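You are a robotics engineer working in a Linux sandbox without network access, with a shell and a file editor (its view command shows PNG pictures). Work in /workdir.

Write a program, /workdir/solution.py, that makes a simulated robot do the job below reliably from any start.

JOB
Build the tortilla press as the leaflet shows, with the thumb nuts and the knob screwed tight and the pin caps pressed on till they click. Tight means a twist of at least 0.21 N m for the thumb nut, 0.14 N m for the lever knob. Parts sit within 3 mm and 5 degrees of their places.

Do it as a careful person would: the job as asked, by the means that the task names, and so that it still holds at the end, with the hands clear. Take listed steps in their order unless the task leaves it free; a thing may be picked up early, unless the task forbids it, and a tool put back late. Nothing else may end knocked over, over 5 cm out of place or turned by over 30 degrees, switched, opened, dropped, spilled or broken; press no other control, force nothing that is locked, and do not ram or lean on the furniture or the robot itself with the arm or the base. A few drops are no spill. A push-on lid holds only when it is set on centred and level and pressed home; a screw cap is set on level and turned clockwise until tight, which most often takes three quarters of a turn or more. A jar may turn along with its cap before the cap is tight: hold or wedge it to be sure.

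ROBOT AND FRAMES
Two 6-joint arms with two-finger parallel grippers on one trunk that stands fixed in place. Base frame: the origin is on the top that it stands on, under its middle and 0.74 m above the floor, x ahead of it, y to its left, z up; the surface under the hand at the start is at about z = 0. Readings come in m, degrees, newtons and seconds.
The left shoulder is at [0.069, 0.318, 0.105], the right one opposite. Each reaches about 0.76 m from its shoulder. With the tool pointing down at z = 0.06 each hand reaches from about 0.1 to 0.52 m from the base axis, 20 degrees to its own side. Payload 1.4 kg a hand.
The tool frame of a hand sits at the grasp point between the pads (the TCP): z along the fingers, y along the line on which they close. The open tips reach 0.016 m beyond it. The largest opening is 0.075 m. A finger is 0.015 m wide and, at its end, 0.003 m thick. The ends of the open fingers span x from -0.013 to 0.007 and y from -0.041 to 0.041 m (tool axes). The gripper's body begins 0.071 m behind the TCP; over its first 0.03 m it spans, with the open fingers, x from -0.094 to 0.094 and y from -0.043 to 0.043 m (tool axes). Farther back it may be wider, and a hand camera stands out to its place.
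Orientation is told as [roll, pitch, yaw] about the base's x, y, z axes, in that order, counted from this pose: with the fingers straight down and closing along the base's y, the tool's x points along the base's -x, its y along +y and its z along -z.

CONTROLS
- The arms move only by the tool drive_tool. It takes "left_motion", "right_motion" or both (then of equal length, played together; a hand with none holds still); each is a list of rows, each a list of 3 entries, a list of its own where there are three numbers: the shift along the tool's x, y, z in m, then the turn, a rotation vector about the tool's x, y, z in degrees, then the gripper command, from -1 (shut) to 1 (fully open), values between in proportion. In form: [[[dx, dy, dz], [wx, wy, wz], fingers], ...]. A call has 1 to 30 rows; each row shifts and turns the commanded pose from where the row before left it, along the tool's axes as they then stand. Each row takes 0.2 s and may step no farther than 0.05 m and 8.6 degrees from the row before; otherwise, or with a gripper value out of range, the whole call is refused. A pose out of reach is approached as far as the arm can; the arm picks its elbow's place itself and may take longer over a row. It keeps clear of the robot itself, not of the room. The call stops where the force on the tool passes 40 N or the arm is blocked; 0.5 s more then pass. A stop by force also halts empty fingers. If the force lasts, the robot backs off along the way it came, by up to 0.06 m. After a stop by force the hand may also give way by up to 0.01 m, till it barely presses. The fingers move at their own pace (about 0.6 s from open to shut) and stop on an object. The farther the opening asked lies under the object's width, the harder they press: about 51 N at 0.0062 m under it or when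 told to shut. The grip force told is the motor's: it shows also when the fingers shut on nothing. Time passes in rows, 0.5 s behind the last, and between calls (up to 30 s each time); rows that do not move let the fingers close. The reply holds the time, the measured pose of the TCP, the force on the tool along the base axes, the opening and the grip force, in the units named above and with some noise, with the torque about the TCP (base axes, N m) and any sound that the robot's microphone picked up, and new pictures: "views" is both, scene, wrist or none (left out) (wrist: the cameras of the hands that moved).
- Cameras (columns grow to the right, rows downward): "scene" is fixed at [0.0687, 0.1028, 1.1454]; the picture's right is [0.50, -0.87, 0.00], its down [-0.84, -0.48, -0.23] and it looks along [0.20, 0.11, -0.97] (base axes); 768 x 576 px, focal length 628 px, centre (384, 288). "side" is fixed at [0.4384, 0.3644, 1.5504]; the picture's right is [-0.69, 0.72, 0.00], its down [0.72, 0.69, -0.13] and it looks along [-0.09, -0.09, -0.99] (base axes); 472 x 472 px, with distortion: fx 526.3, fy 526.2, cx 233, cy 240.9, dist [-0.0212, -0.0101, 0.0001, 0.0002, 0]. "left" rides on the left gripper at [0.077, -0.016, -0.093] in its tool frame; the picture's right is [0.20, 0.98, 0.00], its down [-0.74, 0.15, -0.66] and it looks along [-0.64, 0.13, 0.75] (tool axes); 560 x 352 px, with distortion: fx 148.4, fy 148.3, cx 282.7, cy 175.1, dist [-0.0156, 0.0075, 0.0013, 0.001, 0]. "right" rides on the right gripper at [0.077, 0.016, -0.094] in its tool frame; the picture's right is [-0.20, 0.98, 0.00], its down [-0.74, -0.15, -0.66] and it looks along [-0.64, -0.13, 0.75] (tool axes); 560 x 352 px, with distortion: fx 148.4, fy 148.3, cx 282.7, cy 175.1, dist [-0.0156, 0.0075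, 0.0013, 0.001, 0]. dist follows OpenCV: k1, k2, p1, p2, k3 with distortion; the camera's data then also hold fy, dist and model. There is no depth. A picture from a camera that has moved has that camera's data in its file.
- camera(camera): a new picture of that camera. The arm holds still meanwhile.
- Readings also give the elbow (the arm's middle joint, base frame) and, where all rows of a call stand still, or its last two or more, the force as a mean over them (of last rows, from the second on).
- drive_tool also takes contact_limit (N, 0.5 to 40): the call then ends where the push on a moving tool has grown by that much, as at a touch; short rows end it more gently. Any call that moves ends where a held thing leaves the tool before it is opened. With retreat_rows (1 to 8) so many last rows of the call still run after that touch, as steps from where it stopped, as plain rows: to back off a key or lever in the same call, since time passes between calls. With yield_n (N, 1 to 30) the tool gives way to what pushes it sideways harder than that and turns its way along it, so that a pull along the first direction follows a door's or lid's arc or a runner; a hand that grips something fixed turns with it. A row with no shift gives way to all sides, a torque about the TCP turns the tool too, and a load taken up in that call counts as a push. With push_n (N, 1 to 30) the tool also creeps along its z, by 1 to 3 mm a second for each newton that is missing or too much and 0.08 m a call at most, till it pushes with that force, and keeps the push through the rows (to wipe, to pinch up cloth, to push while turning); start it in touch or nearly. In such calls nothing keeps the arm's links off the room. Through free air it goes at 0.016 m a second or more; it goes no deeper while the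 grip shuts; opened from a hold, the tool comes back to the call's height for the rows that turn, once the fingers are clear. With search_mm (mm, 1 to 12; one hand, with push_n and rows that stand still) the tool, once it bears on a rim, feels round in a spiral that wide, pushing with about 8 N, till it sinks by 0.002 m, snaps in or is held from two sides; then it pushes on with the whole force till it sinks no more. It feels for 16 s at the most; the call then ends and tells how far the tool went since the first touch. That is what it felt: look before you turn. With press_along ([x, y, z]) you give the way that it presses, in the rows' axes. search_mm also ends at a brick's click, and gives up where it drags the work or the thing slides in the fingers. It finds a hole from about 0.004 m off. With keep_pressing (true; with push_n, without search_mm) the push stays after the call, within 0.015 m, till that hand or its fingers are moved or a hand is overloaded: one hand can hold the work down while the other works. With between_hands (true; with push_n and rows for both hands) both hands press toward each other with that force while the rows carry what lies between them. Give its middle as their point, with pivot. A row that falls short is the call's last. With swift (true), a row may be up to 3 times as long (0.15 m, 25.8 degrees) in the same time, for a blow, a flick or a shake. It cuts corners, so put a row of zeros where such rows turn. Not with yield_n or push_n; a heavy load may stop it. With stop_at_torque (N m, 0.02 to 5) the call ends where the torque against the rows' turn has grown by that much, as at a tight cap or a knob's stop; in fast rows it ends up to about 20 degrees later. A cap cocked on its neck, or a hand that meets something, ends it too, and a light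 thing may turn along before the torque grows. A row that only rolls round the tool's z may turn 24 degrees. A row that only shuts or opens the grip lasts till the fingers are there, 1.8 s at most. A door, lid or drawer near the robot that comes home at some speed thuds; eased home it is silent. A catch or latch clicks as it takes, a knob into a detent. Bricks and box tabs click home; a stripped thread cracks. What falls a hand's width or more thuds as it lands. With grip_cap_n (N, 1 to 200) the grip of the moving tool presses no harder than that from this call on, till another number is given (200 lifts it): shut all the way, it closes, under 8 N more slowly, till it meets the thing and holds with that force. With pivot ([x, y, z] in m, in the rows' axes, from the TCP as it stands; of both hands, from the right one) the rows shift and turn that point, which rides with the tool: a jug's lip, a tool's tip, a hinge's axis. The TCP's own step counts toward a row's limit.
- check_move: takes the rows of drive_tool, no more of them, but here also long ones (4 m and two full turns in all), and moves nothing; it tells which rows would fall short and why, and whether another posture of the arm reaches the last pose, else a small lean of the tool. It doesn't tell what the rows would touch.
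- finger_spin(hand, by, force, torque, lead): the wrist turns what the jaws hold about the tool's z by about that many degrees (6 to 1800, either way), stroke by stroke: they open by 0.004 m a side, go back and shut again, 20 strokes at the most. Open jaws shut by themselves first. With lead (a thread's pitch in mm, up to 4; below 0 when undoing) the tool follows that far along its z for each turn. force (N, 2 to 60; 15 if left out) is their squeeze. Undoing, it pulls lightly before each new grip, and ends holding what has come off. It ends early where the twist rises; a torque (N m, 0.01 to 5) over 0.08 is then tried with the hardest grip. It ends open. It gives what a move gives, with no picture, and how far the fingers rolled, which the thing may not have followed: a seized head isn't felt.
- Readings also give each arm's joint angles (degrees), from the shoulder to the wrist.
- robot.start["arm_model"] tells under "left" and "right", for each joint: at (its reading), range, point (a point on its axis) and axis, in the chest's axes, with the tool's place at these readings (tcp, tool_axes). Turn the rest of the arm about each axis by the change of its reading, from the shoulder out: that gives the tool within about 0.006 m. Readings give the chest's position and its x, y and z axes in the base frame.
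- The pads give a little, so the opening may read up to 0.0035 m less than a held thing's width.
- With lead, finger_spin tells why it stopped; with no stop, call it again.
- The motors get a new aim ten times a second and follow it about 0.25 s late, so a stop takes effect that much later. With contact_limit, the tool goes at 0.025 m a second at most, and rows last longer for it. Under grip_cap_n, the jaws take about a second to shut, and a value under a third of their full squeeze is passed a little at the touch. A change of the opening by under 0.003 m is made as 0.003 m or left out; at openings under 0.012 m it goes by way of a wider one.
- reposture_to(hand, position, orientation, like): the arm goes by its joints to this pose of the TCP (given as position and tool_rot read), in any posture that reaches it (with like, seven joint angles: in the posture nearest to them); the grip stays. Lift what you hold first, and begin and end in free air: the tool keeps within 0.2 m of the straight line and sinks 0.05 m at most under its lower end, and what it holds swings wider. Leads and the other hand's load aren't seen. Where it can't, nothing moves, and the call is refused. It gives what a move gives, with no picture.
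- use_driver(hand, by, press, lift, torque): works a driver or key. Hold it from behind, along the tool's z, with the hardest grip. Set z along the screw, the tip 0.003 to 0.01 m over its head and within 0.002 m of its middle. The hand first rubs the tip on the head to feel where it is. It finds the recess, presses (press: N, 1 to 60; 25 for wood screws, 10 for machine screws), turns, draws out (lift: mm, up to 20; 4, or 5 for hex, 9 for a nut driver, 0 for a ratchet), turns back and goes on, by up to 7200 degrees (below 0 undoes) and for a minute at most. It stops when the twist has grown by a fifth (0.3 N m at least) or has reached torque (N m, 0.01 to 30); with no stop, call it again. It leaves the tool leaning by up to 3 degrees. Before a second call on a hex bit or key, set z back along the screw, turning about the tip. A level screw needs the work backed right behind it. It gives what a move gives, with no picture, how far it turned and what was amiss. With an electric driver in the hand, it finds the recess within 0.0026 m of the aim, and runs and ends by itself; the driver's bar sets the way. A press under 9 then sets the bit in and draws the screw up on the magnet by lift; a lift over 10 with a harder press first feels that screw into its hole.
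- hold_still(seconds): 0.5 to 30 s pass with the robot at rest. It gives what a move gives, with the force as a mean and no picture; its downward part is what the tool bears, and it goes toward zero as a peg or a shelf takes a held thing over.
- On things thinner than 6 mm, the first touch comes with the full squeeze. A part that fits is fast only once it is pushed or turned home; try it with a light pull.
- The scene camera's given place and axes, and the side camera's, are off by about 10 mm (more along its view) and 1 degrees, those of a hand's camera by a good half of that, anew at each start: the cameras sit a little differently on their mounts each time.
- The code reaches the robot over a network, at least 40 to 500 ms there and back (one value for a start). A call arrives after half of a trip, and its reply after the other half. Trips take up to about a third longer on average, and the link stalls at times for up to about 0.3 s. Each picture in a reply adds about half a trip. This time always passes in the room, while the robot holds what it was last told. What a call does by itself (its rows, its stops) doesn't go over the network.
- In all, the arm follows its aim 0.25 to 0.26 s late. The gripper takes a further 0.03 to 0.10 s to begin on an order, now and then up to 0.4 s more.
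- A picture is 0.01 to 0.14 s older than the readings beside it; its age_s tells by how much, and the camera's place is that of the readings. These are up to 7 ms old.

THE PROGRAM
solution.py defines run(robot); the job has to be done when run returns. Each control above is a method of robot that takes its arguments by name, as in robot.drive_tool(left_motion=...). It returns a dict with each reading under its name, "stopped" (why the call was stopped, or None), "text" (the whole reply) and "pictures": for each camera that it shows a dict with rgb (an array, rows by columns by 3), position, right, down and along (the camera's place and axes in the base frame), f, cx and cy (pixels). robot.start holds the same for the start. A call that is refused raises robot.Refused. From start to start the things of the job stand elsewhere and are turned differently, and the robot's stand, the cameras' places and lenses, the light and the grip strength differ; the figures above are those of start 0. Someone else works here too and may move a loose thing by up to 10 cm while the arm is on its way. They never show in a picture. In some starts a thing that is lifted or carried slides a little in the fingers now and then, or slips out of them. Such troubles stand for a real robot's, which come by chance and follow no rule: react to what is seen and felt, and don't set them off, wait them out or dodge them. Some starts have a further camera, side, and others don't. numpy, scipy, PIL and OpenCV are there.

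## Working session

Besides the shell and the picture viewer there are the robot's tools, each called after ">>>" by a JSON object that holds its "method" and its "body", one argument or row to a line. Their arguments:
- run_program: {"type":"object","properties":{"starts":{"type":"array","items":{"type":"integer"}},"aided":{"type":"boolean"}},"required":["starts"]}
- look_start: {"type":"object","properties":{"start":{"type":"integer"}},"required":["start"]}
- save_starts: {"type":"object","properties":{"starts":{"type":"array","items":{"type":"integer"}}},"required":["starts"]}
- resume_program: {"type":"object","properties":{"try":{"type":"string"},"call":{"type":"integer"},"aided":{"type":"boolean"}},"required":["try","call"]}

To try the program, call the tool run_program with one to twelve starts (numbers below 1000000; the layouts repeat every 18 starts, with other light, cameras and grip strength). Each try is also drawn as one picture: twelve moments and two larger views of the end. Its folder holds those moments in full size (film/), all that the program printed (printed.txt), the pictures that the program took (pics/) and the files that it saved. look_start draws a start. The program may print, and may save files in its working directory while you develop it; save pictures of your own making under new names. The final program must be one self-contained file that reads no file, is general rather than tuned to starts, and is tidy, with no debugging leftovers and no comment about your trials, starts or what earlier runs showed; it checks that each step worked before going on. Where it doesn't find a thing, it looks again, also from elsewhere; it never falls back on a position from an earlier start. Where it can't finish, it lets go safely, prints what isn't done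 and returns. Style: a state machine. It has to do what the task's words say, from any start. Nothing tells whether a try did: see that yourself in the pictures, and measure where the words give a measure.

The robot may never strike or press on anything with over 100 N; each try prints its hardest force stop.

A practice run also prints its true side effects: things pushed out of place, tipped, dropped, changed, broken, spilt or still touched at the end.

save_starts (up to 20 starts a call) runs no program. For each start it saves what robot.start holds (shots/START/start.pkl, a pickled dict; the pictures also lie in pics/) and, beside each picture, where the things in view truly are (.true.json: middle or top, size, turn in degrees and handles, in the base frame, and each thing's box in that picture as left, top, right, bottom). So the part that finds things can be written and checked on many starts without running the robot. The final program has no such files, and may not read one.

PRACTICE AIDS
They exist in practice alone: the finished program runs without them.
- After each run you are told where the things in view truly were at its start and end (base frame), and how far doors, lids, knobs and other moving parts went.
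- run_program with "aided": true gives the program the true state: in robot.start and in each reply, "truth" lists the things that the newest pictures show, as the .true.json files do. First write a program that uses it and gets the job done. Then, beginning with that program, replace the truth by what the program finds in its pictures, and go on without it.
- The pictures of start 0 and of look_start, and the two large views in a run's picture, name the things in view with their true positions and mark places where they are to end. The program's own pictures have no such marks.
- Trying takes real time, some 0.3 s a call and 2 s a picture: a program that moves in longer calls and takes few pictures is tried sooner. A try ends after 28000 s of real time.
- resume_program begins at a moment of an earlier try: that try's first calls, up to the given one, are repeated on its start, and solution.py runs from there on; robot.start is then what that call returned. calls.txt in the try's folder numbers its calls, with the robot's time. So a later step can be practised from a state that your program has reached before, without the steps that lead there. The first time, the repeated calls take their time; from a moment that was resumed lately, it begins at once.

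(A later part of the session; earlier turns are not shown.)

```bash
cd /workdir; cat src/s05_arm.py src/s07_grips.py src/s08_rig.py
```

```text
# ---------------------------------------------------------------------------------------------
# The arms. Joint angles are the six that move, counted alike for both arms.
# ---------------------------------------------------------------------------------------------

SIDES = {"left": 1, "right": -1}
DOWN = np.diag([-1.0, 1.0, -1.0, 1.0])
JOINT_AXES = (2, 1, 1, 1, 2, 0)
LINKS = (shift(), shift(0.02), shift(z=0.264), shift(0.245, 0, 0.06), shift(0.074), shift())
FLANGE = shift(0.1663, 0, -0.044) @ turn(1, 90)
UPPER_ARM, FOREARM, FOREARM_ANGLE = 0.264, np.hypot(0.245, 0.06), np.arctan2(0.06, 0.245)
GRAVITY = -9.81 * Z
LINK_WEIGHTS = [(1, (0, 0, 0.132), 1.2 * GRAVITY), (2, (0.12, 0, 0.05), 0.9 * GRAVITY),
                (3, (0.06, 0, 0.04), 0.45 * GRAVITY), (4, (0.02, 0, 0), 0.35 * GRAVITY),
                (6, (-0.035, 0, -0.1), 0.7 * GRAVITY)]
NM_PER_DEGREE = np.array([1.4, 1.4, 1.4, 0.175, 0.175, 0.175])
SAG_PER_NM = np.array([0, 0.05, 0.05, 0.45, 0.9, 0.2])
SWIVEL_PLAY = 0.11
CAMERA_AXES = np.array([[0.2024, 0.9793, 0], [-0.7387, 0.1523, -0.6566], [-0.643, 0.1324, 0.7544]])
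FULL_OPENING = 0.075
PINCH = np.array([0, 0, 0.01])

# Balls that cover the arm, as (x, y, z, radius) in a link's frame, and those of one finger (mm).
LINK_BALLS = {
    1: [(0, 0, z, 0.05) for z in (0.06, 0.12, 0.18, 0.23)],
    2: [(0, 0, 0, 0.06), (0, 0, 0.055, 0.055)] + [(x, 0, 0.06, 0.045) for x in (0.06, 0.11, 0.16, 0.21)],
    3: [(0, 0, 0, 0.048), (0.03, 0, 0.06, 0.038), (0.074, 0, 0.04, 0.04), (0.074, 0, 0.075, 0.043)],
}
FINGER_BALLS = np.array([
    (x, r, z, r) for z, r, back, count in ((14.4, 1.5, -6.5, 3), (8, 2.1, -11.5, 4), (2, 2.6, -17, 4),
                                           (-5, 3.2, -23.5, 4), (-13, 4, -31, 4), (-23, 6, -41, 4),
                                           (-34, 8.5, -52, 3), (-47, 12, -66, 3), (-62, 12.7, -80, 3))
    for x in np.linspace(back + r, 6.2 - r, count)]) * MM
PALM_BALLS = np.array(
    [(x, y, -86, 16) for x in (-72, -51, -30, -9) for y in (-31, -10, 10, 31)]
    + [(x, y, z, 4) for x in (-85, 4) for y in (-44, 44) for z in (-75, -97)]
    + [(-44, 0, z, 34) for z in (-110, -135, -160, -185)]) * MM


def chain(q):
    """The frames of the six links and of the tool in the arm's foot; q may be a stack."""
    q = np.asarray(q, float)
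    frames, T = [], np.eye(4)
    for i, (link, axis) in enumerate(zip(LINKS, JOINT_AXES)):
        T = T @ link @ turn(axis, q[..., i])
        frames.append(T)
    return frames + [T @ FLANGE]


def shoulder_and_elbow(out, up):
    """The two angles (radians) that bring the forearm's end there; NaN where it is too far."""
    far = np.hypot(out, up)
    with np.errstate(invalid="ignore"):
        shoulder = np.arccos((UPPER_ARM ** 2 + far ** 2 - FOREARM ** 2) / (2 * UPPER_ARM * far))
        elbow = np.arccos((UPPER_ARM ** 2 + FOREARM ** 2 - far ** 2) / (2 * UPPER_ARM * FOREARM))
    return np.arctan2(out, up) - shoulder, np.pi / 2 - elbow + FOREARM_ANGLE


def unchain(T):
    """The joint angles for tool poses given in the arm's foot."""
    wrist = T @ inv(FLANGE)
    x, y, z = np.moveaxis(wrist[..., :3, 3], -1, 0)
    swivel = np.arctan2(y, x)
    M = turn(2, -swivel / DEG) @ wrist
    pitch = np.arctan2(-M[..., 2, 0], M[..., 0, 0])
    pitch = np.where(pitch < -np.pi / 2, pitch + 2 * np.pi, pitch)
    shoulder, elbow = shoulder_and_elbow(np.hypot(x, y) - 0.02 - 0.074 * np.cos(pitch),
                                         z + 0.074 * np.sin(pitch))
    return np.stack([swivel, shoulder, elbow, pitch - shoulder - elbow,
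                     np.arcsin(np.clip(M[..., 1, 0], -1, 1)),
                     np.arctan2(-M[..., 1, 2], M[..., 1, 1])], -1) / DEG


def body_jacobian(q):
    """The tool's twist, in its own axes, for a degree of each joint."""
    *links, tool = chain(q)
    columns = [adjoint(inv(tool) @ link)[:, 3 + axis] for link, axis in zip(links, JOINT_AXES)]
    return np.array(columns).T * DEG


def joint_torques(q, forces):
    """The joints' torques under forces, each a link's number, a point in it and a vector."""
    frames = chain(q)
    torques = np.zeros(np.shape(q))
    for link, centre, force in forces:
        point = apply(frames[link], centre)
        for joint in range(min(link + 1, 6)):
            (x, y, z), axis = (point - frames[joint][..., :3, 3]).T, frames[joint][..., :3, JOINT_AXES[joint]].T
            torques[..., joint] += (axis[0] * (y * force[2] - z * force[1]) + axis[1] * (z * force[0] - x * force[2])
                                    + axis[2] * (x * force[1] - y * force[0])).T
    return torques


class Joints(Frame):
    """The tool in the arm's foot: the read angles plus their offsets, sag and gear play."""

    def __init__(self, belief, foot, q):
        self.offsets, self.sag = np.zeros(6), SAG_PER_NM.copy()
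        self.q, self.play, self.load = q, 0.0, []
        deviations = np.r_[0.5, 1, 1.5, 2.5, 2, 3.5, SAG_PER_NM * 0.3 + 0.005]
        super().__init__(belief, foot, None, np.diag(deviations ** 2))
        self.move_to(q)

    def bend(self, q):
        return self.offsets + self.sag * joint_torques(q, LINK_WEIGHTS + self.load) + np.eye(6)[0] * self.play

    def own_jacobian(self):
        J = body_jacobian(self.q + self.bend(self.q))
        return np.c_[J, J * joint_torques(self.q, LINK_WEIGHTS + self.load)]

    def correct(self, error):
        self.offsets, self.sag = self.offsets + error[:6], self.sag + error[6:]
        self.move_to(self.q)

    def move_to(self, q):
        self.play = np.clip(self.play - (q[0] - self.q[0]), -SWIVEL_PLAY, SWIVEL_PLAY)
        self.q = q
        self.local = chain(q + self.bend(q))[-1]


class Arm:
    def __init__(self, belief, name, reply):
        self.name, self.side = name, SIDES[name]
        self.mount = shift(0.06, 0.3 * self.side, 0.105)
        self.low = np.array([-160.5 - 12.5 * self.side, -88, -68, -88, -88, -118])
        self.high = np.array([160.5 - 12.5 * self.side, 118, 85, 88, 88, 118])
        self.aim = self.read_angles(reply)
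        self.foot = Frame(belief, None, self.mount, spread((7, 7, 3), (0.7, 0.7, 0.5)))
        self.joints = Joints(belief, self.foot, self.aim)
        self.tool = Frame(belief, self.joints, shift(), spread((0.2, 0.2, 0.4), 0.08))
        self.hand = Frame(belief, self.tool, shift(), spread(0.4, 0.12))
        axes = CAMERA_AXES * np.array([[self.side, 1, 1], [1, self.side, 1], [1, self.side, 1]])
        seat = pose(Rotation.from_matrix(axes.T).as_matrix(), (0.0777, -0.016 * self.side, -0.0943))
        self.camera = Frame(belief, self.hand, seat, spread((3.5, 4.5, 9), 0.4))
        self.opening = self.width = reply[name + "_width"]
        self.held, self.mishaps = None, []
        self.aim_known = False
        self.bias = np.zeros(6)
        self.finger_fits = 0

    @property
    def q(self):
        return self.joints.q

    def read_angles(self, reply):
        roll, pitch, yaw = reply[self.name + "_tool_rot"]
        T = shift(*reply[self.name + "_position"]) @ turn(2, yaw) @ turn(1, pitch) @ turn(0, roll) @ DOWN
        q = unchain(inv(self.mount) @ T)
        if not np.isfinite(q).all():
            a, s = reply[self.name + "_joint angles"], -self.side
            q = np.array([s * a[0], a[1], a[3] - 90, a[4], -s * (a[5] - 90), s * a[6]])
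        return q

    def take_reading(self, reply):
        q = self.read_angles(reply)
        moved = np.abs(q - self.q)
        self.width = reply[self.name + "_width"]
        self.joints.move_to(q)
        if moved.max() > 0.12:
            keep = np.exp(-moved.max() / 15 - 0.03)
            swivel = body_jacobian(q)[:, 0] * min(moved[0], 0.06)
            self.hand.local = twist(untwist(self.hand.local) * keep)
            self.hand.blur(spread(0.4, 0.12) * (1 - keep ** 2) + np.outer(swivel, swivel) * keep, keep)

    def as_read(self, q):
        """The tool pose that the robot reads, and is told, for joint angles."""
        return self.mount @ chain(q)[-1]

    def command(self, q, push=None):
        """The aim that brings the soft joints to q under their load, pushing with a force if told."""
        aim = q + self.bias - joint_torques(q, self.joints.load) / NM_PER_DEGREE
        if push is not None:
            aim += joint_torques(q, [(6, PINCH, push)]) * (1 / NM_PER_DEGREE + self.joints.sag)
        return aim

    def frames(self, q):
        """Where the links and the hand truly are at read joint angles."""
        frames = [self.foot.pose @ T for T in chain(q + self.joints.bend(q))]
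        return frames[:-1] + [frames[-1] @ self.tool.local @ self.hand.local]

    def solve(self, T):
        """The read joint angles that put the hand truly at T; NaN where it is out of reach."""
        true = unchain(inv(self.foot.pose) @ T @ inv(self.tool.local @ self.hand.local))
        return true - self.joints.bend(true - self.joints.offsets)

    def slack(self, q):
        """How many degrees the joints stay inside their limits."""
        return np.nan_to_num(np.minimum(q - self.low, self.high - q).min(-1), nan=-99)

    def hand_balls(self, opening):
        lens = self.camera.local[:3, 3] - self.camera.local[:3, 2] * 0.011
        stalk = [np.r_[lens + share * ((-0.044, 0, -0.12) - lens), 0.009] for share in (0.22, 0.4, 0.58)]
        finger = FINGER_BALLS + (0, opening / 2, 0, 0)
        return np.vstack([finger, finger * (1, -1, 1, 1), PALM_BALLS, np.r_[lens, 0.024], stalk])

    def balls(self, q, opening):
        """Centres and radii of the balls that cover the arm; the links' come first."""
        frames = self.frames(q)
        groups = [(frames[i], np.array(balls)) for i, balls in LINK_BALLS.items()]
        groups.append((frames[-1], self.hand_balls(opening)))
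        return (np.concatenate([apply(T, balls[:, :3]) for T, balls in groups], -2),
                np.concatenate([balls[:, 3] for _, balls in groups]))


# ---------------------------------------------------------------------------------------------
# How each kind of part is gripped, lies and goes into its place
# ---------------------------------------------------------------------------------------------

Grip = namedtuple("Grip", "pose cost")
Handling = namedtuple("Handling", "width grips turns seat_turns way travel keys")


def pinch(point, leans, depth, yaw=0, cost=0.0, best_lean=0):
    """Grips that close along y turned by yaw, with point (mm) that far beyond the TCP."""
    return [Grip(shift(*np.array(point) * MM) @ turn(2, yaw) @ turn(1, lean) @ DOWN @ shift(z=-depth * MM),
                 cost + ((lean - best_lean) / 45) ** 2) for lean in leans]


def both_ways(point, leans, depth, yaw=0, **options):
    return pinch(point, leans, depth, yaw, **options) + pinch(point, leans, depth, yaw + 180, **options)


LEANS = range(-60, 46, 15)
FINE_LEANS = range(-36, 37, 9)
ONCE, TWICE, ALL_ROUND = turn(2, [0]), turn(2, [0, 180]), turn(2, np.arange(0, 360, 15))
EIGHT_FLATS, ANY_ROLL = turn(1, np.arange(0, 360, 45)), turn(1, np.arange(0, 360, 15))
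HANDLING = {
    "fork": Handling(0.0374, pinch((0, 0, 75), LEANS, 2) + pinch((0, 0, 56), (-90, -75, -60), 2),
                     TWICE, TWICE, Z, 0.022, [(0, FORK_STUD_Y, 0), (0, -FORK_STUD_Y, 0)]),
    "hinge": Handling(0.0374, pinch((0, 0, 33), LEANS, 2),
                      TWICE, TWICE, Z, 0.022, [(0, HINGE_STUD_Y, 0), (0, -HINGE_STUD_Y, 0)]),
    "plate": Handling(0.028, [grip for x, cost in ((7.5, 0), (-4, 1), (-15, 2.5))
                              for grip in both_ways((x, 0, 34), range(-60, 43, 6), 3, cost=cost)],
                      ONCE, ONCE, Z, 0.038, [(PLATE_HOLE_X, 0, 20), (0, 0, 0)]),
    "lever": Handling(0.028, [grip for x in (0, -30, 30, -60, 60, -85)
                              for grip in both_ways((x, 0, 12), LEANS, 8, cost=(x / 50) ** 2)],
                      ONCE, ONCE, Z, 0.03, [(LEVER_HOLE_X, 0, 0), (0, 0, 0)]),
    "pad": Handling(0.028, pinch((0, 0, 11), FINE_LEANS, 10),
                    TWICE, TWICE, Z, 0.018, [(25, 0, 0), (-25, 0, 0)]),
    "nut": Handling(0.027, pinch((0, 0, 11), FINE_LEANS, 10.5), ALL_ROUND, ALL_ROUND, Z, 0.018, [(0, 0, 0)]),
    "knob": Handling(0.035, pinch((0, 0, 23), LEANS, 6), ALL_ROUND, ALL_ROUND, Z, 0.016, [(0, 0, 0)]),
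    "pin": Handling(0.0214, both_ways((0, 10.5, 0), FINE_LEANS, 10.5, yaw=90),
                    EIGHT_FLATS, ANY_ROLL, Y, 0.058, [(0, -SHANK, 0)]),
    "cap": Handling(0.0219, both_ways((0, -2, 0), FINE_LEANS, 10.5, yaw=90),
                    EIGHT_FLATS, ANY_ROLL, -Y, 0.02, [(0, CAP_HALF, 0)]),
}

SCREWED = ("nut", "knob")
HOLDS = {"pin": both_ways((0, 10.5, 0), range(-90, 91, 15), 10.5, yaw=90),
         "cap": both_ways((0, -2, 0), range(-90, 91, 15), 10.5, yaw=90)}

MASSES = {"plate": 0.53, "fork": 0.32, "hinge": 0.27, "lever": 0.12, "nut": 0.055, "pin": 0.05,
          "pad": 0.04, "knob": 0.03, "cap": 0.01}
# How far a part may sit from its place, as deviations in mm and degrees.
PLAY = {"fork": ((0.5, 0.5, 0.1), (0.1, 0.1, 0.4)), "hinge": ((0.5, 0.5, 0.1), (0.1, 0.1, 0.4)),
        "plate": ((1, 1.5, 0.1), (0.1, 0.1, 1)), "lever": ((1, 1.5, 0.3), (0.3, 0.3, 1)),
        "pad": ((0.6, 0.6, 0.1), (0.1, 0.1, 1)), "nut": (0.3, 0.2), "knob": (0.3, 0.2),
        "pin": ((0.5, 1.5, 0.5), (1, 30, 1)), "cap": ((0.5, 1.5, 0.5), (1, 30, 1))}
CENTRES_OF_MASS = {"plate": (0.0075, 0, 0.015), "fork": (0, 0, 0.026), "hinge": (0, 0, 0.01)}


def at(x=0, y=0, z=0):
    return shift(x * MM, y * MM, z * MM)


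# The leaflet's steps: each part with its place on a part that is already there.
Step = namedtuple("Step", "name kind anchor seat")
LEAFLET = [
    Step("lever bracket", "fork", "base", at(FORK_X, 0, BOARD_TOP)),
    Step("hinge bracket", "hinge", "base", at(HINGE_X, 0, BOARD_TOP)),
    *(Step(f"thumb nut {n}", "nut", "base", at(x, y, BOARD_TOP + FOOT)) for n, (x, y) in enumerate(STUDS, 1)),
    Step("plate", "plate", "base", at(0, 0, BOARD_TOP)),
    Step("hinge pin", "pin", "hinge bracket", at(0, EAR_OUTSIDE, HINGE_HOLE_Z)),
    Step("hinge cap", "cap", "hinge bracket", at(0, -EAR_OUTSIDE - CAP_HALF, HINGE_HOLE_Z)),
    Step("wear pad", "pad", "plate", at(PEGS_X, 0, RIB_TOP)),
    Step("lever", "lever", "base", at(FORK_X - LEVER_HOLE_X, 0, BOARD_TOP + RIB_TOP + PAD_TOP)),
    Step("lever pin", "pin", "lever bracket", at(0, EAR_OUTSIDE, FORK_HOLE_Z)),
    Step("lever cap", "cap", "lever bracket", at(0, -EAR_OUTSIDE - CAP_HALF, FORK_HOLE_Z)),
    Step("knob", "knob", "lever", at(LEVER_STUD_X, 0, LEVER_TOP)),
]


def grip_poses(kind):
    return np.array([grip.pose for grip in HANDLING[kind].grips])


def grip_costs(kind):
    return np.array([grip.cost for grip in HANDLING[kind].grips])


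# ---------------------------------------------------------------------------------------------
# Moving and looking
# ---------------------------------------------------------------------------------------------

SHUT = 0.0
STICTION = np.array([0.7, 1.3, 0.9, 1.5, 1.5, 1.5])
FADING = np.linspace(1, 0, 14) * np.resize((1, -1), 14)
GOOD_FIT = 0.2


def quiet_dither(q):
    """A joint wiggle that frees every joint from its friction and moves the TCP least."""
    wiggles = grid(*[(1, -1)] * 6) * STICTION
    motion = wiggles @ body_jacobian(q).T * (1, 1, 1, 0.03, 0.03, 0.03)
    return wiggles[norm(motion).argmin()]


class Rig:
    """The robot and what it believes about the room."""

    def __init__(self, robot):
        self.robot, self.reply = robot, robot.start
        self.belief = Belief()
        self.arms = [Arm(self.belief, name, robot.start) for name in SIDES]
        self.things, self.snaps = [], 0
        balls = [arm.balls(arm.q, arm.width) for arm in self.arms]
        self.walls = np.max([(centres @ WALL_WAYS.T + radii[:, None]).max(0) for centres, radii in balls], 0)

    def other(self, arm):
        return self.arms[arm is self.arms[0]]

    def space(self, arm, opening=None, without=(), carrying=True):
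        other = self.other(arm)
        solids = [(t.shape, t.pose) for t in self.things if t is not arm.held and t not in without]
        load = (arm.held.shape, arm.held.local) if arm.held and carrying else None
        opening = arm.width if opening is None else opening
        return Space(arm, opening, solids, self.walls, other.balls(other.q, other.width), load)

    def call(self, control, **arguments):
        try:
            self.reply = getattr(self.robot, control)(**arguments)
        except self.robot.Refused as refusal:
            raise Trouble(f"{control} was refused: {refusal}")
        self.snaps += "snap" in self.reply["text"]
        for arm in self.arms:
            arm.take_reading(self.reply)
        return self.reply

    def drive(self, plans, **options):
        """Plays (aim, opening) lists, one for each arm given. Tells why it stopped, if it did."""
        count = max(map(len, plans.values()))
        for first in range(0, count, 30):
            motions = {}
            for arm, plan in plans.items():
                rows = motions[arm.name + "_motion"] = []
                for i in range(first, min(first + 30, count)):
                    aim, arm.opening = plan[min(i, len(plan) - 1)]
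                    step = untwist(inv(arm.as_read(arm.aim)) @ arm.as_read(aim))
                    rows.append([step[:3].tolist(), (step[3:] / DEG).tolist(),
                                 float(np.clip(2 * arm.opening / FULL_OPENING - 1, -1, 1))])
                    arm.aim = aim
            reply = self.call("drive_tool", **motions, **options)
            stopped = reply["stopped"] or ("as far as the arm can" in reply["text"] and "it fell short")
            if stopped:
                for arm in plans:
                    arm.aim, arm.aim_known = arm.q, False
                return stopped
        return None

    def rows_through(self, arm, qs, stride, opening=None, start=None):
        """A plan through joint angles in steps of at most stride (m), from the present aim."""
        plan, last = [], arm.aim if start is None else start
        for q in qs:
            fine = np.linspace(last, arm.command(q), 9)
            tools = chain(fine)[-1]
            steps = np.array([apart(a, b) for a, b in zip(tools, tools[1:])]).max(0) * 8
            count = int(np.ceil(max(steps[0] / stride, steps[1] / min(8.2, stride * 400), 1e-6)))
            plan += [(aim, arm.opening if opening is None else opening)
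                     for aim in np.linspace(last, fine[-1], count + 1)[1:]]
            last = fine[-1]
        return plan

    def reach(self, arm, T):
        q = arm.solve(T)
        if not np.all(arm.slack(q) > -1):
            raise Trouble(f"the {arm.name} hand cannot reach there")
        return q

    def line(self, arm, T):
        """Joint angles along the straight way from where the hand is to T."""
        count = 1 + int(apart(arm.hand.pose, T)[0] / 0.015)
        return self.reach(arm, between(arm.hand.pose, T, np.arange(1, count + 1) / count))

    def slide(self, arm, T, stride=0.01, **options):
        return self.drive({arm: self.rows_through(arm, self.line(arm, T), stride)}, **options)

    def set_fingers(self, arm, opening):
        if self.drive({arm: [(arm.aim, opening)] * 2}):
            raise Trouble("the fingers were stopped")

    def resume_aim(self, arm):
        """Tells the arm a pose outright, so that the relative rows start from a known one."""
        arm.bias = np.zeros(6)
        q = arm.command(arm.q)
        T = arm.as_read(q)
        angles = Rotation.from_matrix((T @ DOWN)[:3, :3]).as_euler("xyz", degrees=True)
        with suppress(Trouble):
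            self.call("reposture_to", hand=arm.name, position=T[:3, 3].tolist(), orientation=angles.tolist(),
                      like=list(self.reply[arm.name + "_joint angles"]))
            arm.aim, arm.aim_known = q, True

    def travel(self, arm, q, opening=None):
        """Goes to joint angles through free air; the fingers change on the way."""
        if not arm.aim_known or np.abs(arm.bias).max() > 1:
            self.resume_aim(arm)
        space = self.space(arm, None if opening is None else max(opening, arm.width))
        path = space.route(arm.q, q)
        if path is None:
            raise Trouble(f"no free way for the {arm.name} arm")
        plan, last = [], arm.aim
        for a, b in zip(path, path[1:]):
            pieces = np.linspace(a, b, 2 + int(norm((b - a) * JOINT_PACE) / 22))
            gaps = space.clearance(np.linspace(a, b, 3 * len(pieces) - 2))
            for i, piece in enumerate(pieces[1:]):
                stride = np.clip(0.012 + gaps[3 * i:3 * i + 4].min(), 0.015, 0.035 if arm.held else 0.048)
                plan += self.rows_through(arm, [piece], stride, opening, last)
                last = plan[-1][0]
        stopped = self.drive({arm: plan})
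        if stopped or np.abs(arm.q - q).max() > 10:
            arm.aim_known = False
            raise Trouble(f"the {arm.name} arm did not get through: {stopped}")

    def miss(self, arm, T):
        """How far the hand is from T; with a part in it, how far across its way that part's keys are."""
        if arm.held is None:
            return max(apart(arm.hand.pose, T)[0], apart(arm.hand.pose, T)[1] * 0.5 * MM)
        how, error = HANDLING[arm.held.kind], inv(T @ arm.held.local) @ arm.held.pose
        keys = np.array(how.keys) * MM
        misses = (apply(error, keys) - keys) * (1 - 0.7 * np.abs(how.way))
        return max(norm(misses).max(), apart(arm.hand.pose, T)[1] * 0.5 * MM)

    def settle(self, arm, T, tolerance, tries=5):
        """Brings the hand to rest at T nearby, wiggling the joints out of their friction."""
        q = self.reach(arm, T)
        for _ in range(tries):
            if self.miss(arm, T) < tolerance:
                return True
            wiggle = quiet_dither(q)
            plan = self.rows_through(arm, self.line(arm, T), 0.01)[:-1]
            if self.drive({arm: plan + [(arm.command(q) + wiggle * share, arm.opening) for share in FADING]}):
                raise Trouble(f"the {arm.name} hand met something")
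            arm.bias = np.clip(arm.bias + 0.8 * (q - arm.q), -4, 4)
        return self.miss(arm, T) < tolerance

    def screen(self, viewer, but=()):
        """A test for which points, given in a camera's frame, are hidden from it or nearly so."""
        into = inv(viewer.pose)
        solids = [(t.shape, into @ t.pose) for t in self.things if t not in but] + [(STAND, into)]
        centres, radii = [], []
        for arm in self.arms:
            own = arm.camera is viewer
            balls = arm.balls(arm.q, arm.width)
            centres.append(apply(into, balls[0][:LINK_BALL_COUNT if own else None]))
            radii.append(balls[1][:LINK_BALL_COUNT if own else None])
            if own and arm.hand not in but:
                hand = into @ arm.hand.pose
                solids += [(FINGERS[s], hand @ shift(y=s * arm.width / 2)) for s in (-1, 1)] + [(PALM, hand)]
        centres, radii = np.vstack(centres), np.concatenate(radii)
        solids = [(shape, inv(T), apply(T, shape.middle), shape.radius + 0.002) for shape, T in solids]

        def hidden(points):
            far = norm(points)
            along = np.clip(points @ centres.T / far[:, None], 0, far[:, None])
            mask = ((centres ** 2).sum(1) - 2 * along * (points @ centres.T) / far[:, None] + along ** 2
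                    < radii ** 2).any(1)
            for shape, U, middle, radius in solids:
                ahead = points @ middle / far
                near = ~mask & (middle @ middle - ahead ** 2 < radius ** 2) & (ahead - radius < far)
                if near.any():
                    mask[near] = shape.hides(U[:3, 3], apply(U, points[near]), 1 * MM)
            return mask
        return hidden

    def leeway(self, thing):
        """How a thing may have moved unnoticed: in the fingers, or where it stands loose."""
        for arm in self.arms:
            if arm.held is thing:
                swing = 4 if thing.shape.radius > 0.03 else 0.3
                return thing.looseness((2.5, 0.2, 2.5), (0.4, swing, 0.4), arm.hand.pose @ shift(z=0.008))
        if thing.parent is None:
            return thing.looseness((2, 2, 0.1), (0.05, 0.05, 12 if thing.kind == "cap" else 1.5))
        return None

    def observe(self, picture, viewer, thing, leeway=None, plausible=lambda T: True):
        """Fits a thing, with all that is fitted to it, where it is expected; believes a good fit."""
        members = [thing] + [t for t in self.things if t.parent is thing]
        shape = thing.shape
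        if len(members) > 1:
            shape = Shape()
            for member in members:
                shape.join(member.shape, inv(thing.pose) @ member.pose)
            shape.done()
        T, _, prior = self.belief.relation(viewer, thing)
        hidden = self.screen(viewer, members)
        fit, looser = fit_shape(picture, shape, T, prior, hidden), np.zeros((6, 6))
        for freedom, margin in () if leeway is None else ((leeway, 0.01), (12 * leeway, 0.05)):
            moved = fit_shape(picture, shape, T, prior + freedom, hidden)
            if moved and moved.score > GOOD_FIT and moved.size > 25 and plausible(T @ twist(moved.offset)):
                gain = (moved.score - (fit.score if fit else 0) - margin) * moved.size
                if gain > 3 and evidence(moved, prior + freedom) > evidence(moved, prior) + 2:
                    fit, looser = moved, freedom
        if fit is None or fit.score < GOOD_FIT or fit.size < 15 or not plausible(T @ twist(fit.offset)):
            return None
        thing.blur(looser)
        self.belief.absorb(viewer, thing, fit)
        return fit

    def picture(self, camera):
        return Picture(self.robot.camera(camera=camera)["pictures"][camera])

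    def wrist_picture(self, arm):
        """A picture from a hand's camera; the first ones also tell how the camera sits."""
        picture = self.picture(arm.name)
        if arm.finger_fits < 5 and arm.held is None:
            T, _, prior = self.belief.relation(arm.camera, arm.hand)
            fit = fit_shape(picture, draw_finger_lines(arm.side, arm.width), T, prior,
                            self.screen(arm.camera, [arm.hand]))
            if fit and fit.score > 0.35:
                self.belief.absorb(arm.camera, arm.hand, fit)
                arm.finger_fits += 1
        return picture
```

```bash
cd /workdir; cat src/s04_belief.py src/s06_space.py src/s10_plan.py
```

```text
# ---------------------------------------------------------------------------------------------
# What is believed: a tree of frames under one Kalman filter
# ---------------------------------------------------------------------------------------------

def evidence(fit, prior):
    """The log likelihood of a fit under a prior, up to a constant."""
    offset = np.linalg.solve(np.linalg.inv(prior) + fit.information, fit.pull)
    return (fit.pull @ offset - np.linalg.slogdet(np.eye(6) + fit.information @ prior)[1]) / 2


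class Belief:
    def __init__(self):
        self.frames = []
        self.covariance = np.zeros((0, 0))

    def add(self, frame, covariance):
        """Makes room for a frame's errors and tells where they stand in the state."""
        old = len(self.covariance)
        self.covariance = np.pad(self.covariance, (0, len(covariance)))
        self.covariance[old:, old:] = covariance
        self.frames.append(frame)
        return slice(old, old + len(covariance))

    def relation(self, viewer, frame):
        """The pose of frame in viewer, its Jacobian by the state, and its covariance."""
        T = inv(viewer.pose) @ frame.pose
        A = frame.jacobian() - adjoint(inv(T)) @ viewer.jacobian()
        return T, A, A @ self.covariance @ A.T + frame.roughness

    def absorb(self, viewer, frame, fit):
        """Takes in a fit of frame as seen from viewer."""
        T, A, before = self.relation(viewer, frame)
        gain = np.linalg.solve(before, A @ self.covariance).T
        after = np.linalg.inv(np.linalg.inv(before) + fit.information)
        offset = after @ fit.pull
        goal = T @ twist(A @ gain @ offset)
        for _ in range(2):
            errors = gain @ offset
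            for each in self.frames:
                each.correct(errors[each.span])
            offset = untwist(inv(frame.pose) @ viewer.pose @ goal)
        self.covariance -= gain @ (before - after) @ gain.T
        self.covariance = (self.covariance + self.covariance.T) / 2


class Frame:
    """A frame whose pose in its parent, or in the room, is estimated."""

    roughness = spread(0.1, 0.04)

    def __init__(self, belief, parent, local, covariance):
        self.belief, self.parent, self.local = belief, parent, local
        self.span = belief.add(self, covariance)

    @property
    def pose(self):
        return self.local if self.parent is None else self.parent.pose @ self.local

    def own_jacobian(self):
        return np.eye(6)

    def jacobian(self):
        if self.parent is None:
            J = np.zeros((6, len(self.belief.covariance)))
        else:
            J = adjoint(inv(self.local)) @ self.parent.jacobian()
        J[:, self.span] += self.own_jacobian()
        return J

    def correct(self, error):
        self.local = self.local @ twist(error)

    def blur(self, covariance, keep=1.0):
        """Keeps a share of the frame's present error and adds a fresh one."""
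        P = self.belief.covariance
        P[self.span] *= keep
        P[:, self.span] *= keep
        P[self.span, self.span] += covariance

    def put(self, parent, local, covariance):
        """Sets the frame anew, forgetting where it was."""
        self.parent, self.local = parent, local
        self.blur(covariance, keep=0)

    def rebase(self, T):
        """Takes another frame, which stands at T in this one, for its own."""
        A, P = adjoint(inv(T)), self.belief.covariance
        self.local = self.local @ T
        P[self.span] = A @ P[self.span]
        P[:, self.span] = P[:, self.span] @ A.T

    def hand_to(self, parent):
        """Changes the parent and keeps the pose."""
        J, T = self.jacobian(), self.pose
        self.parent, self.local = parent, T if parent is None else inv(parent.pose) @ T
        if parent is not None:
            J -= adjoint(inv(self.local)) @ parent.jacobian()
        P = self.belief.covariance
        P[self.span] = J @ P
        P[:, self.span] = P @ J.T


class Thing(Frame):
    """proof counts the marks seen that tell its one end from the other."""

    def __init__(self, belief, kind):
        super().__init__(belief, None, shift(), spread(0.01, 0.01))
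        self.kind, self.proof, self.seen_close = kind, 0.0, False
        if kind == "leaflet":
            self.roughness = spread(4, 1)

    @property
    def shape(self):
        return SHAPES[self.kind]

    @property
    def centre(self):
        return apply(self.pose, self.shape.middle)

    def looseness(self, mm, degrees, axes=None):
        """The covariance of shifts and turns along axes (the room's if None) about its middle."""
        axes = pose(None, self.centre) if axes is None else axes
        A = adjoint(inv(self.pose) @ axes)
        covariance = A @ spread(mm, degrees) @ A.T
        if self.kind in ("nut", "knob"):
            covariance[5] = covariance[:, 5] = 0
        return covariance


# ---------------------------------------------------------------------------------------------
# Keeping clear of things
# ---------------------------------------------------------------------------------------------

SIGHT = 0.04
ROOMY = 0.015
JOINT_PACE = np.array([1.6, 1.6, 1.3, 1, 1, 1])
WALL_WAYS = np.array([X, Y, -Y])
LINK_BALL_COUNT = sum(map(len, LINK_BALLS.values()))


def shape_distance(shape, points):
    """How far points, given in a shape's frame, lie outside its boxes."""
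    nearest = np.full(len(points), np.inf)
    for middle, half, rounding in shape.boxes:
        x, y, z = (np.abs(points - middle) - half + (rounding, rounding, 0)).T
        flat = np.hypot(np.maximum(x, 0), np.maximum(y, 0)) + np.minimum(np.maximum(x, y), 0) - rounding
        outside = np.hypot(np.maximum(flat, 0), np.maximum(z, 0))
        nearest = np.minimum(nearest, outside + np.minimum(np.maximum(flat, z), 0))
    return nearest


def shape_clearance(shape, T, centres, radii):
    """The gap between a shape at T and each of a stack of ball sets, up to SIGHT."""
    gaps = np.full(len(centres), SIGHT)
    local = apply(inv(T), centres)
    beyond = np.abs(local - shape.middle) - (shape.high - shape.low) / 2
    sets, balls = np.nonzero(np.maximum(np.maximum(beyond[..., 0], beyond[..., 1]), beyond[..., 2])
                             < radii + SIGHT)
    np.minimum.at(gaps, sets, shape_distance(shape, local[sets, balls]) - radii[balls])
    return gaps


class Space:
    """What one arm has to keep clear of.

    solids: (shape, pose) pairs. load: the (shape, pose in the hand) of what is carried.
    walls: how far they stand along WALL_WAYS. other: the other arm's balls.
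    """

    def __init__(self, arm, opening, solids, walls, other=None, load=None):
        self.arm, self.opening, self.walls, self.other, self.load = arm, opening, walls, other, load
        self.solids = solids + [(STAND, np.eye(4))]
        self.skeleton = np.vstack([apply(T, shape.skeleton) for shape, T in self.solids])

    def clearance(self, qs):
        parts = np.array_split(qs, 1 + len(qs) // 250)
        return np.concatenate([self.some_clearance(part) for part in parts if len(part)] + [[]])

    def some_clearance(self, qs):
        centres, radii = self.arm.balls(qs, self.opening)
        gaps = np.full(len(qs), SIGHT)
        if self.load:
            shape, seat = self.load
            held = self.arm.frames(qs)[-1] @ seat
            centres = np.concatenate([centres, apply(held, shape.skeleton)], 1)
            radii = np.r_[radii, np.zeros(len(shape.skeleton))]
            offsets = self.skeleton - apply(held, shape.middle)[:, None]
            sets, points = np.nonzero((offsets ** 2).sum(-1) < (shape.radius + SIGHT) ** 2)
            local = np.einsum("ni,nij->nj", offsets[sets, points], held[sets, :3, :3]) + shape.middle
            np.minimum.at(gaps, sets, shape_distance(shape, local))
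        gaps = np.minimum(gaps, (centres[..., 2] - radii).min(1))
        gaps = np.minimum(gaps, (self.walls - centres @ WALL_WAYS.T - radii[:, None]).min((1, 2)))
        low, high = centres.min((0, 1)) - 0.1, centres.max((0, 1)) + 0.1
        for shape, T in self.solids:
            middle = apply(T, shape.middle)
            if norm(middle - np.clip(middle, low, high)) < shape.radius:
                first = 2 if shape is STAND else 0
                gaps = np.minimum(gaps, shape_clearance(shape, T, centres[:, first:], radii[first:]))
        far_balls = slice(LINK_BALL_COUNT, None)
        for i in range(4):
            own = norm(centres[:, far_balls] - centres[:, i:i + 1]) - radii[far_balls] - radii[i]
            gaps = np.minimum(gaps, own.min(1))
        if self.other:
            gaps = np.minimum(gaps, ball_clearance(centres, radii, *self.other))
        return gaps

    def zone_gap(self, qs):
        """How far the hand, where it is read to be, keeps from the zone round the arm's foot."""
        balls = self.arm.hand_balls(self.opening)
        return shape_clearance(FOOT_ZONE, np.eye(4), apply(chain(qs)[-1], balls[:, :3]), balls[:, 3])

    def rate(self, poses, ways, length):
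        """A cost for standing at each of poses and leaving it along its way; inf if impossible."""
        distances = (0, 0.004, length / 2, length)
        stops = raised(poses.reshape(-1, 1, 4, 4), distances, np.reshape(ways, (-1, 1, 3)))
        qs = self.arm.solve(stops)
        slack = self.arm.slack(qs).min(1)
        slack[np.nan_to_num(np.abs(np.diff(qs, axis=1)).max((1, 2))) > 30] = -99
        costs = np.full(len(stops), np.inf)
        good = np.flatnonzero(slack > 1.5)
        gaps = self.clearance(qs[good].reshape(-1, 6)).reshape(len(good), len(distances))
        cramped = 3 * (1 - np.minimum(gaps[:, 1:].min(1) / 0.008, 1)) ** 2
        strained = 2 * (1 - np.minimum(slack[good] / 10, 1)) ** 2 + 0.3 * (qs[good, 0, 5] / 90) ** 2
        barred = 5 * ramp(np.minimum(self.zone_gap(qs[good, 0]), self.zone_gap(qs[good, -1])), 0.012, -0.02)
        costs[good] = np.where(gaps.min(1) > 0.3 * MM, cramped + strained + barred, np.inf)
        for mishap in self.arm.mishaps:
            errors = inv(mishap) @ stops[:, 0]
            costs += 3 * ramp(norm(errors[:, :3, 3]), 0.09, 0.04) * ramp(np.trace(errors, axis1=1, axis2=2), 3.7, 4)
        return costs.reshape(poses.shape[:-2])

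    def nudged(self, q, way):
        """Joint angles near q with the hand shifted by about way."""
        for _ in range(3):
            J = body_jacobian(q) * np.r_[1, 1, 1, 0.05, 0.05, 0.05][:, None]
            J[:, (q > self.arm.high - 3) | (q < self.arm.low + 3)] = 0
            wanted = np.r_[way @ chain(q)[-1][:3, :3] / 3, 0, 0, 0]
            q = q + np.linalg.solve(J.T @ J + 2e-7 * np.eye(6), J.T @ wanted)
            q = np.clip(q, self.arm.low + 2, self.arm.high - 2)
        return q

    def route(self, start, goal):
        """A list of joint angles from start to goal through free air, or None."""
        ends = np.array([start, goal])
        end_gaps = self.clearance(ends) - 0.5 * MM
        end_points = self.arm.frames(ends)[-1][:, :3, 3]
        least_zone_gap = min(0.012, self.zone_gap(ends).min() - 0.003)
        if end_gaps[1] < -1.5 * MM:
            return None

        def passable(qs, margin):
            points = self.arm.frames(qs)[-1][:, :3, 3]
            needed = (end_gaps + 0.12 * norm(points[:, None] - end_points)).min(1)
            return (self.clearance(qs) >= np.minimum(needed, margin)) & (self.zone_gap(qs) > least_zone_gap)

        line = start + np.outer((0, 0.15, 0.35, 0.5, 0.65, 0.85, 1), goal - start)
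        nodes = [self.nudged(q, Z * height) for q in line for height in (0.025, 0.055, 0.09, 0.14, 0.2)]
        nodes += [self.nudged(q, np.r_[aside, height]) for q in ends[end_gaps < ROOMY]
                  for aside in disc(0.045, corners=8) for height in (0, 0.04)]
        random = np.random.default_rng(0)
        for margin, extra in ((ROOMY, 0), (ROOMY / 2, 60), (ROOMY / 3, 200), (ROOMY / 6, 200)):
            scattered = np.array(nodes)[random.integers(len(nodes), size=extra)]
            scattered = scattered + random.normal(0, 1, (extra, 6)) * (12, 12, 12, 18, 18, 25)
            vias = np.vstack([nodes, scattered[self.arm.slack(scattered) > 2]])
            path = self.search(np.vstack([ends, vias[passable(vias, margin)]]),
                               lambda qs: passable(qs, margin).all())
            if path is not None:
                return path
        return None

    def search(self, nodes, passable):
        """The shortest passable way from the first node to the second; edges are tried lazily."""
        heights = self.arm.frames(nodes)[-1][:, 2, 3]
        lengths = norm((nodes[:, None] - nodes) * JOINT_PACE)
        costs = lengths ** 1.1 * (1 + (8 if self.load else 1) * np.maximum.outer(heights, heights)) + 15
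        tried = np.zeros(costs.shape, bool)
        for _ in range(150):
            before = dijkstra(costs, indices=0, return_predecessors=True)[1]
            if before[1] < 0:
                return None
            order = [1]
            while order[0] != 0:
                order.insert(0, before[order[0]])
            for a, b in zip(order, order[1:]):
                if not tried[a, b]:
                    tried[a, b] = tried[b, a] = True
                    if not passable(np.linspace(nodes[a], nodes[b], int(lengths[a, b] / 2) + 3)):
                        costs[a, b] = costs[b, a] = 0
                        break
            else:
                return nodes[order]
        return None


def ball_clearance(centres, radii, others, other_radii):
    """The gap between each of a stack of ball sets and one further set, up to SIGHT."""
    gaps = np.full(len(centres), SIGHT)
    low = (others - other_radii[:, None]).min(0) - SIGHT
    high = (others + other_radii[:, None]).max(0) + SIGHT
    sets, balls = np.nonzero(norm(centres - np.clip(centres, low, high)) < radii)
    if len(sets):
        between_balls = cdist(centres[sets, balls], others) - other_radii
        np.minimum.at(gaps, sets, between_balls.min(1) - radii[balls])
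    return gaps


# ---------------------------------------------------------------------------------------------
# Choosing hands, grips and places
# ---------------------------------------------------------------------------------------------

HOVER = 0.035
WIDE, NARROW = 0.014, 0.007
STROKE_STEP = 12
SNAP_FORCE = 18.0
FURTHER_RELAY = 12.0

# grip: the hand in the thing's frame. way: along which it leaves. place: where the thing goes.
Move = namedtuple("Move", "cost arm thing grip way place is_relay")
Strokes = namedtuple("Strokes", "cost arm axis grip sweep")
Options = namedtuple("Options", "poses ways costs")


def cheapest(poses, ways, costs):
    """Keeps the cheapest option in each row."""
    rows, best = np.arange(len(costs)), costs.argmin(1)
    return Options(poses[rows, best], np.broadcast_to(ways, costs.shape + (3,))[rows, best], costs[rows, best])


def yielding(arm, qs, way):
    """A cost for how far the aims must lie beyond the hand to press along way."""
    aims = qs + joint_torques(qs, [(6, PINCH, way * SNAP_FORCE)]) * (1 / NM_PER_DEGREE + arm.joints.sag)
    lead = norm((chain(aims)[-1] - chain(qs)[-1])[:, :3, 3])
    return 2 * (lead / 0.1) ** 2 + 5 * ramp(arm.slack(aims), 2, -4)


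class Planner(Finder):
    def room(self, arm, opening, without, alone=False):
        """An empty hand's space with the other arm parked, or left out."""
        space, other = self.space(arm, opening, without, carrying=False), self.other(arm)
        space.other = None if alone else other.balls(self.parking(other), FULL_OPENING)
        return space

    def rate_picks(self, arm, thing, T):
        """For each grip, the best way to take a thing lying at T: from above, or along the fingers."""
        how = HANDLING[thing.kind]
        space = self.room(arm, how.width + WIDE, [thing])
        poses = T @ how.turns @ grip_poses(thing.kind)[:, None]
        ways = np.concatenate([np.broadcast_to(Z, poses.shape[:2] + (3,)), -poses[..., :3, 2]], 1)
        poses = np.concatenate([poses, poses], 1)
        return cheapest(poses, ways, space.rate(poses, ways, HOVER) + 2 * (1 - ways[..., 2]) + 1e3 * (ways[..., 2] < 0.6))

    def rate_puts(self, arm, thing, T, pin=None):
        """For each grip, the best way to bring a thing to T; a cap needs the other hand on its pin."""
        how = HANDLING[thing.kind]
        poses, way = T @ how.seat_turns @ grip_poses(thing.kind)[:, None], T[:3, :3] @ how.way
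        costs = self.room(arm, how.width + NARROW, [thing], pin).rate(poses, way, how.travel)
        if pin:
            good = np.isfinite(costs)
            costs[good] += self.rate_pairs(arm, poses[good], pin)[1].min(0, initial=np.inf)
        return cheapest(poses, way, costs)

    def rate_holds(self, arm, thing):
        """The ways to take hold of a pin's head or a cap where it sits."""
        space = self.room(arm, HANDLING[thing.kind].width + WIDE, [thing], alone=True)
        poses = thing.pose @ ANY_ROLL @ np.array([grip.pose for grip in HOLDS[thing.kind]])[:, None]
        costs = space.rate(poses, -poses[..., :3, 2], HOVER)
        return poses[np.isfinite(costs)], costs[np.isfinite(costs)]

    def rate_pairs(self, arm, poses, pin):
        """The other hand's holds on a pin, and the cost of each with each of this hand's poses at the cap."""
        other, way = self.other(arm), pin.pose[:3, 1]
        if not len(poses) or arm.side * way[1] > 0:
            return [], np.zeros((0, len(poses)))
        holds, costs = self.rate_holds(other, pin)
        if not len(holds):
            return [], np.zeros((0, len(poses)))
        qs, other_qs = arm.solve(poses), other.solve(holds)
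        balls, (others, radii) = arm.balls(qs, 0.03), other.balls(other_qs, 0.03)
        gaps = np.array([ball_clearance(*balls, centres, radii) for centres in others])
        costs = (costs + yielding(other, other_qs, -way))[:, None] + yielding(arm, qs, way)
        return holds, np.where(gaps > 0.004, costs + 3 * ramp(gaps, 0.025, 0) ** 2, np.inf)

    def plan_move(self, things, T, pin=None):
        """The best move of one of things to T, or else to a place from which it can go on to T."""
        puts = {arm: self.rate_puts(arm, things[0], T, pin) for arm in self.arms}
        picks = {(thing, arm): self.rate_picks(arm, thing, thing.pose) for thing in things for arm in self.arms}
        move = min((self.join(arm, thing, picks[thing, arm], puts[arm]) for thing, arm in picks),
                   key=lambda move: move.cost)
        if move.cost > 4 + min(options.costs.min() for options in puts.values()):
            for thing in things:
                relay = self.plan_relay(thing, {arm: picks[thing, arm] for arm in self.arms}, puts)
                move = relay if relay and relay.cost + 2 < move.cost else move
        if move.cost > 100:
            raise Trouble(f"no grip takes the {things[0].kind} to its place")
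        return move

    def join(self, arm, thing, picks, puts):
        costs = picks.costs + puts.costs + grip_costs(thing.kind)
        i = costs.argmin()
        grip = inv(thing.pose) @ picks.poses[i]
        return Move(costs[i], arm, thing, grip, picks.ways[i], puts.poses[i] @ inv(grip), False)

    def vacant_spots(self, thing):
        """Poses at which a thing could lie on the table, and how far from everything else."""
        cells = grid(np.arange(80) * 0.01, np.arange(-100, 100) * 0.01, [0.005])
        gaps = np.minimum((self.walls - cells @ WALL_WAYS.T).min(1), cells[:, 0])
        for shape, T in [(t.shape, t.pose) for t in self.things if t is not thing] + [(STAND, np.eye(4))]:
            for height in (0, 0.03):
                gaps = np.minimum(gaps, shape_distance(shape, apply(inv(T), cells + Z * height)))
        random = np.random.default_rng(len(self.belief.frames) + int(self.reply["t"]))
        spots = stands(random.uniform((0.05, -0.7, 0), (0.62, 0.7, 360), (12000, 3))) @ GUISES[thing.kind].lying
        body = grid(*(np.linspace(a, b, 2 + int((b - a) / 0.02)) for a, b in zip(thing.shape.low[:2], thing.shape.high)), [0])
        i, j = np.moveaxis(np.rint(apply(spots, body)[..., :2] / 0.01).astype(int), -1, 0)
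        room = gaps.reshape(80, 200)[np.clip(i, 0, 79), np.clip(j + 100, 0, 199)].min(1)
        return spots[room > 0.015], room[room > 0.015]

    def plan_relay(self, thing, picks, puts):
        """A move to a free place on the table, where some hand can take the thing anew."""
        spots, room = self.vacant_spots(thing)
        puts = {arm: options._replace(costs=np.minimum(options.costs, options.costs.min() + FURTHER_RELAY))
                for arm, options in puts.items()}
        turns = HANDLING[thing.kind].turns
        poses = turns[turns[:, 2, 2] > 0.99][::1 + len(turns) // 12] @ grip_poses(thing.kind)[:, None]
        spots, room = (values[:300000 // poses[..., 0, 0].size] for values in (spots, room))
        first, second = [], []
        for arm in self.arms:
            into, tools = inv(arm.foot.pose), spots[:, None, None] @ poses
            slack = np.minimum(*(arm.slack(unchain(into @ shift(z=z) @ tools) - arm.joints.offsets) for z in (0, HOVER)))
            costs = 2 * ramp(slack.max(2), 12, 0) ** 2 + 1e3 * (slack.max(2) < 3) + grip_costs(thing.kind)
            first.append((costs + picks[arm].costs).min(1))
            second.append((costs + puts[arm].costs).min(1))
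        extras = 2 * ramp(room, 0.045, 0.01) ** 2 + 2 * norm(spots[:, :3, 3] - thing.centre)
        hopes = np.min(first, 0) + np.min(second, 0) + extras
        best = None
        for i in np.argsort(hopes)[:25]:
            if hopes[i] > (best.cost - 0.7 if best else 100):
                break
            there = {arm: self.rate_picks(arm, thing, spots[i]) for arm in self.arms}
            move = min((self.join(arm, thing, picks[arm], there[arm]) for arm in self.arms), key=lambda m: m.cost)
            cost = move.cost + extras[i] + min(self.join(arm, thing, there[arm], puts[arm]).cost for arm in self.arms)
            if cost < (best.cost if best else 100):
                best = move._replace(cost=cost, is_relay=True)
        return best

    def plan_set_down(self, arm):
        """The move that puts what a hand holds on a free place near by."""
        thing, how = arm.held, HANDLING[arm.held.kind]
        spots, room = self.vacant_spots(thing)
        costs = 2 * ramp(room, 0.045, 0.01) ** 2 + 5 * norm(spots[:, :3, 3] - thing.centre)
        poses = spots[:, None] @ how.turns[::1 + len(how.turns) // 12] @ inv(thing.local)
        costs = np.where((arm.slack(arm.solve(poses)) > 8) & (poses[..., 2, 2] < -0.4), costs[:, None], np.inf)
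        likeliest = costs.argsort(None)[:300]
        poses, costs = poses.reshape(-1, 4, 4)[likeliest], costs.ravel()[likeliest]
        costs += self.room(arm, how.width + WIDE, [thing]).rate(poses, Z, HOVER)
        if not np.isfinite(costs).any():
            raise Trouble(f"there is no place for the {thing.kind}")
        return Move(costs.min(), arm, thing, inv(thing.local), Z, poses[costs.argmin()] @ thing.local, True)

    def plan_strokes(self, thing, T):
        """The hand and grip that can turn a part at its seat T farthest in one stroke."""
        plans = []
        for arm in self.arms:
            axes, grips = T @ turn(2, -np.arange(0, 360, STROKE_STEP)), grip_poses(thing.kind)
            space = self.room(arm, HANDLING[thing.kind].width + WIDE, [thing])
            free = space.rate(axes @ grips[:, None], Z, 0.02) < 2.6
            runs = np.stack([np.roll(free, -k, 1) for k in range(len(axes))], -1).cumprod(-1).sum(-1)
            for grip, run, cost in zip(grips, runs, grip_costs(thing.kind)):
                sweep = min(run.max() - 1, 15) * STROKE_STEP
                if sweep > 0:
                    start = (run.argmax() + (run.max() - 1 - sweep // STROKE_STEP) // 2) % len(axes)
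                    plans.append(Strokes(200 / sweep + cost, arm, axes[start], grip, sweep))
        if not plans:
            raise Trouble(f"no hand can turn the {thing.kind}")
        return min(plans, key=lambda plan: plan.cost)
```

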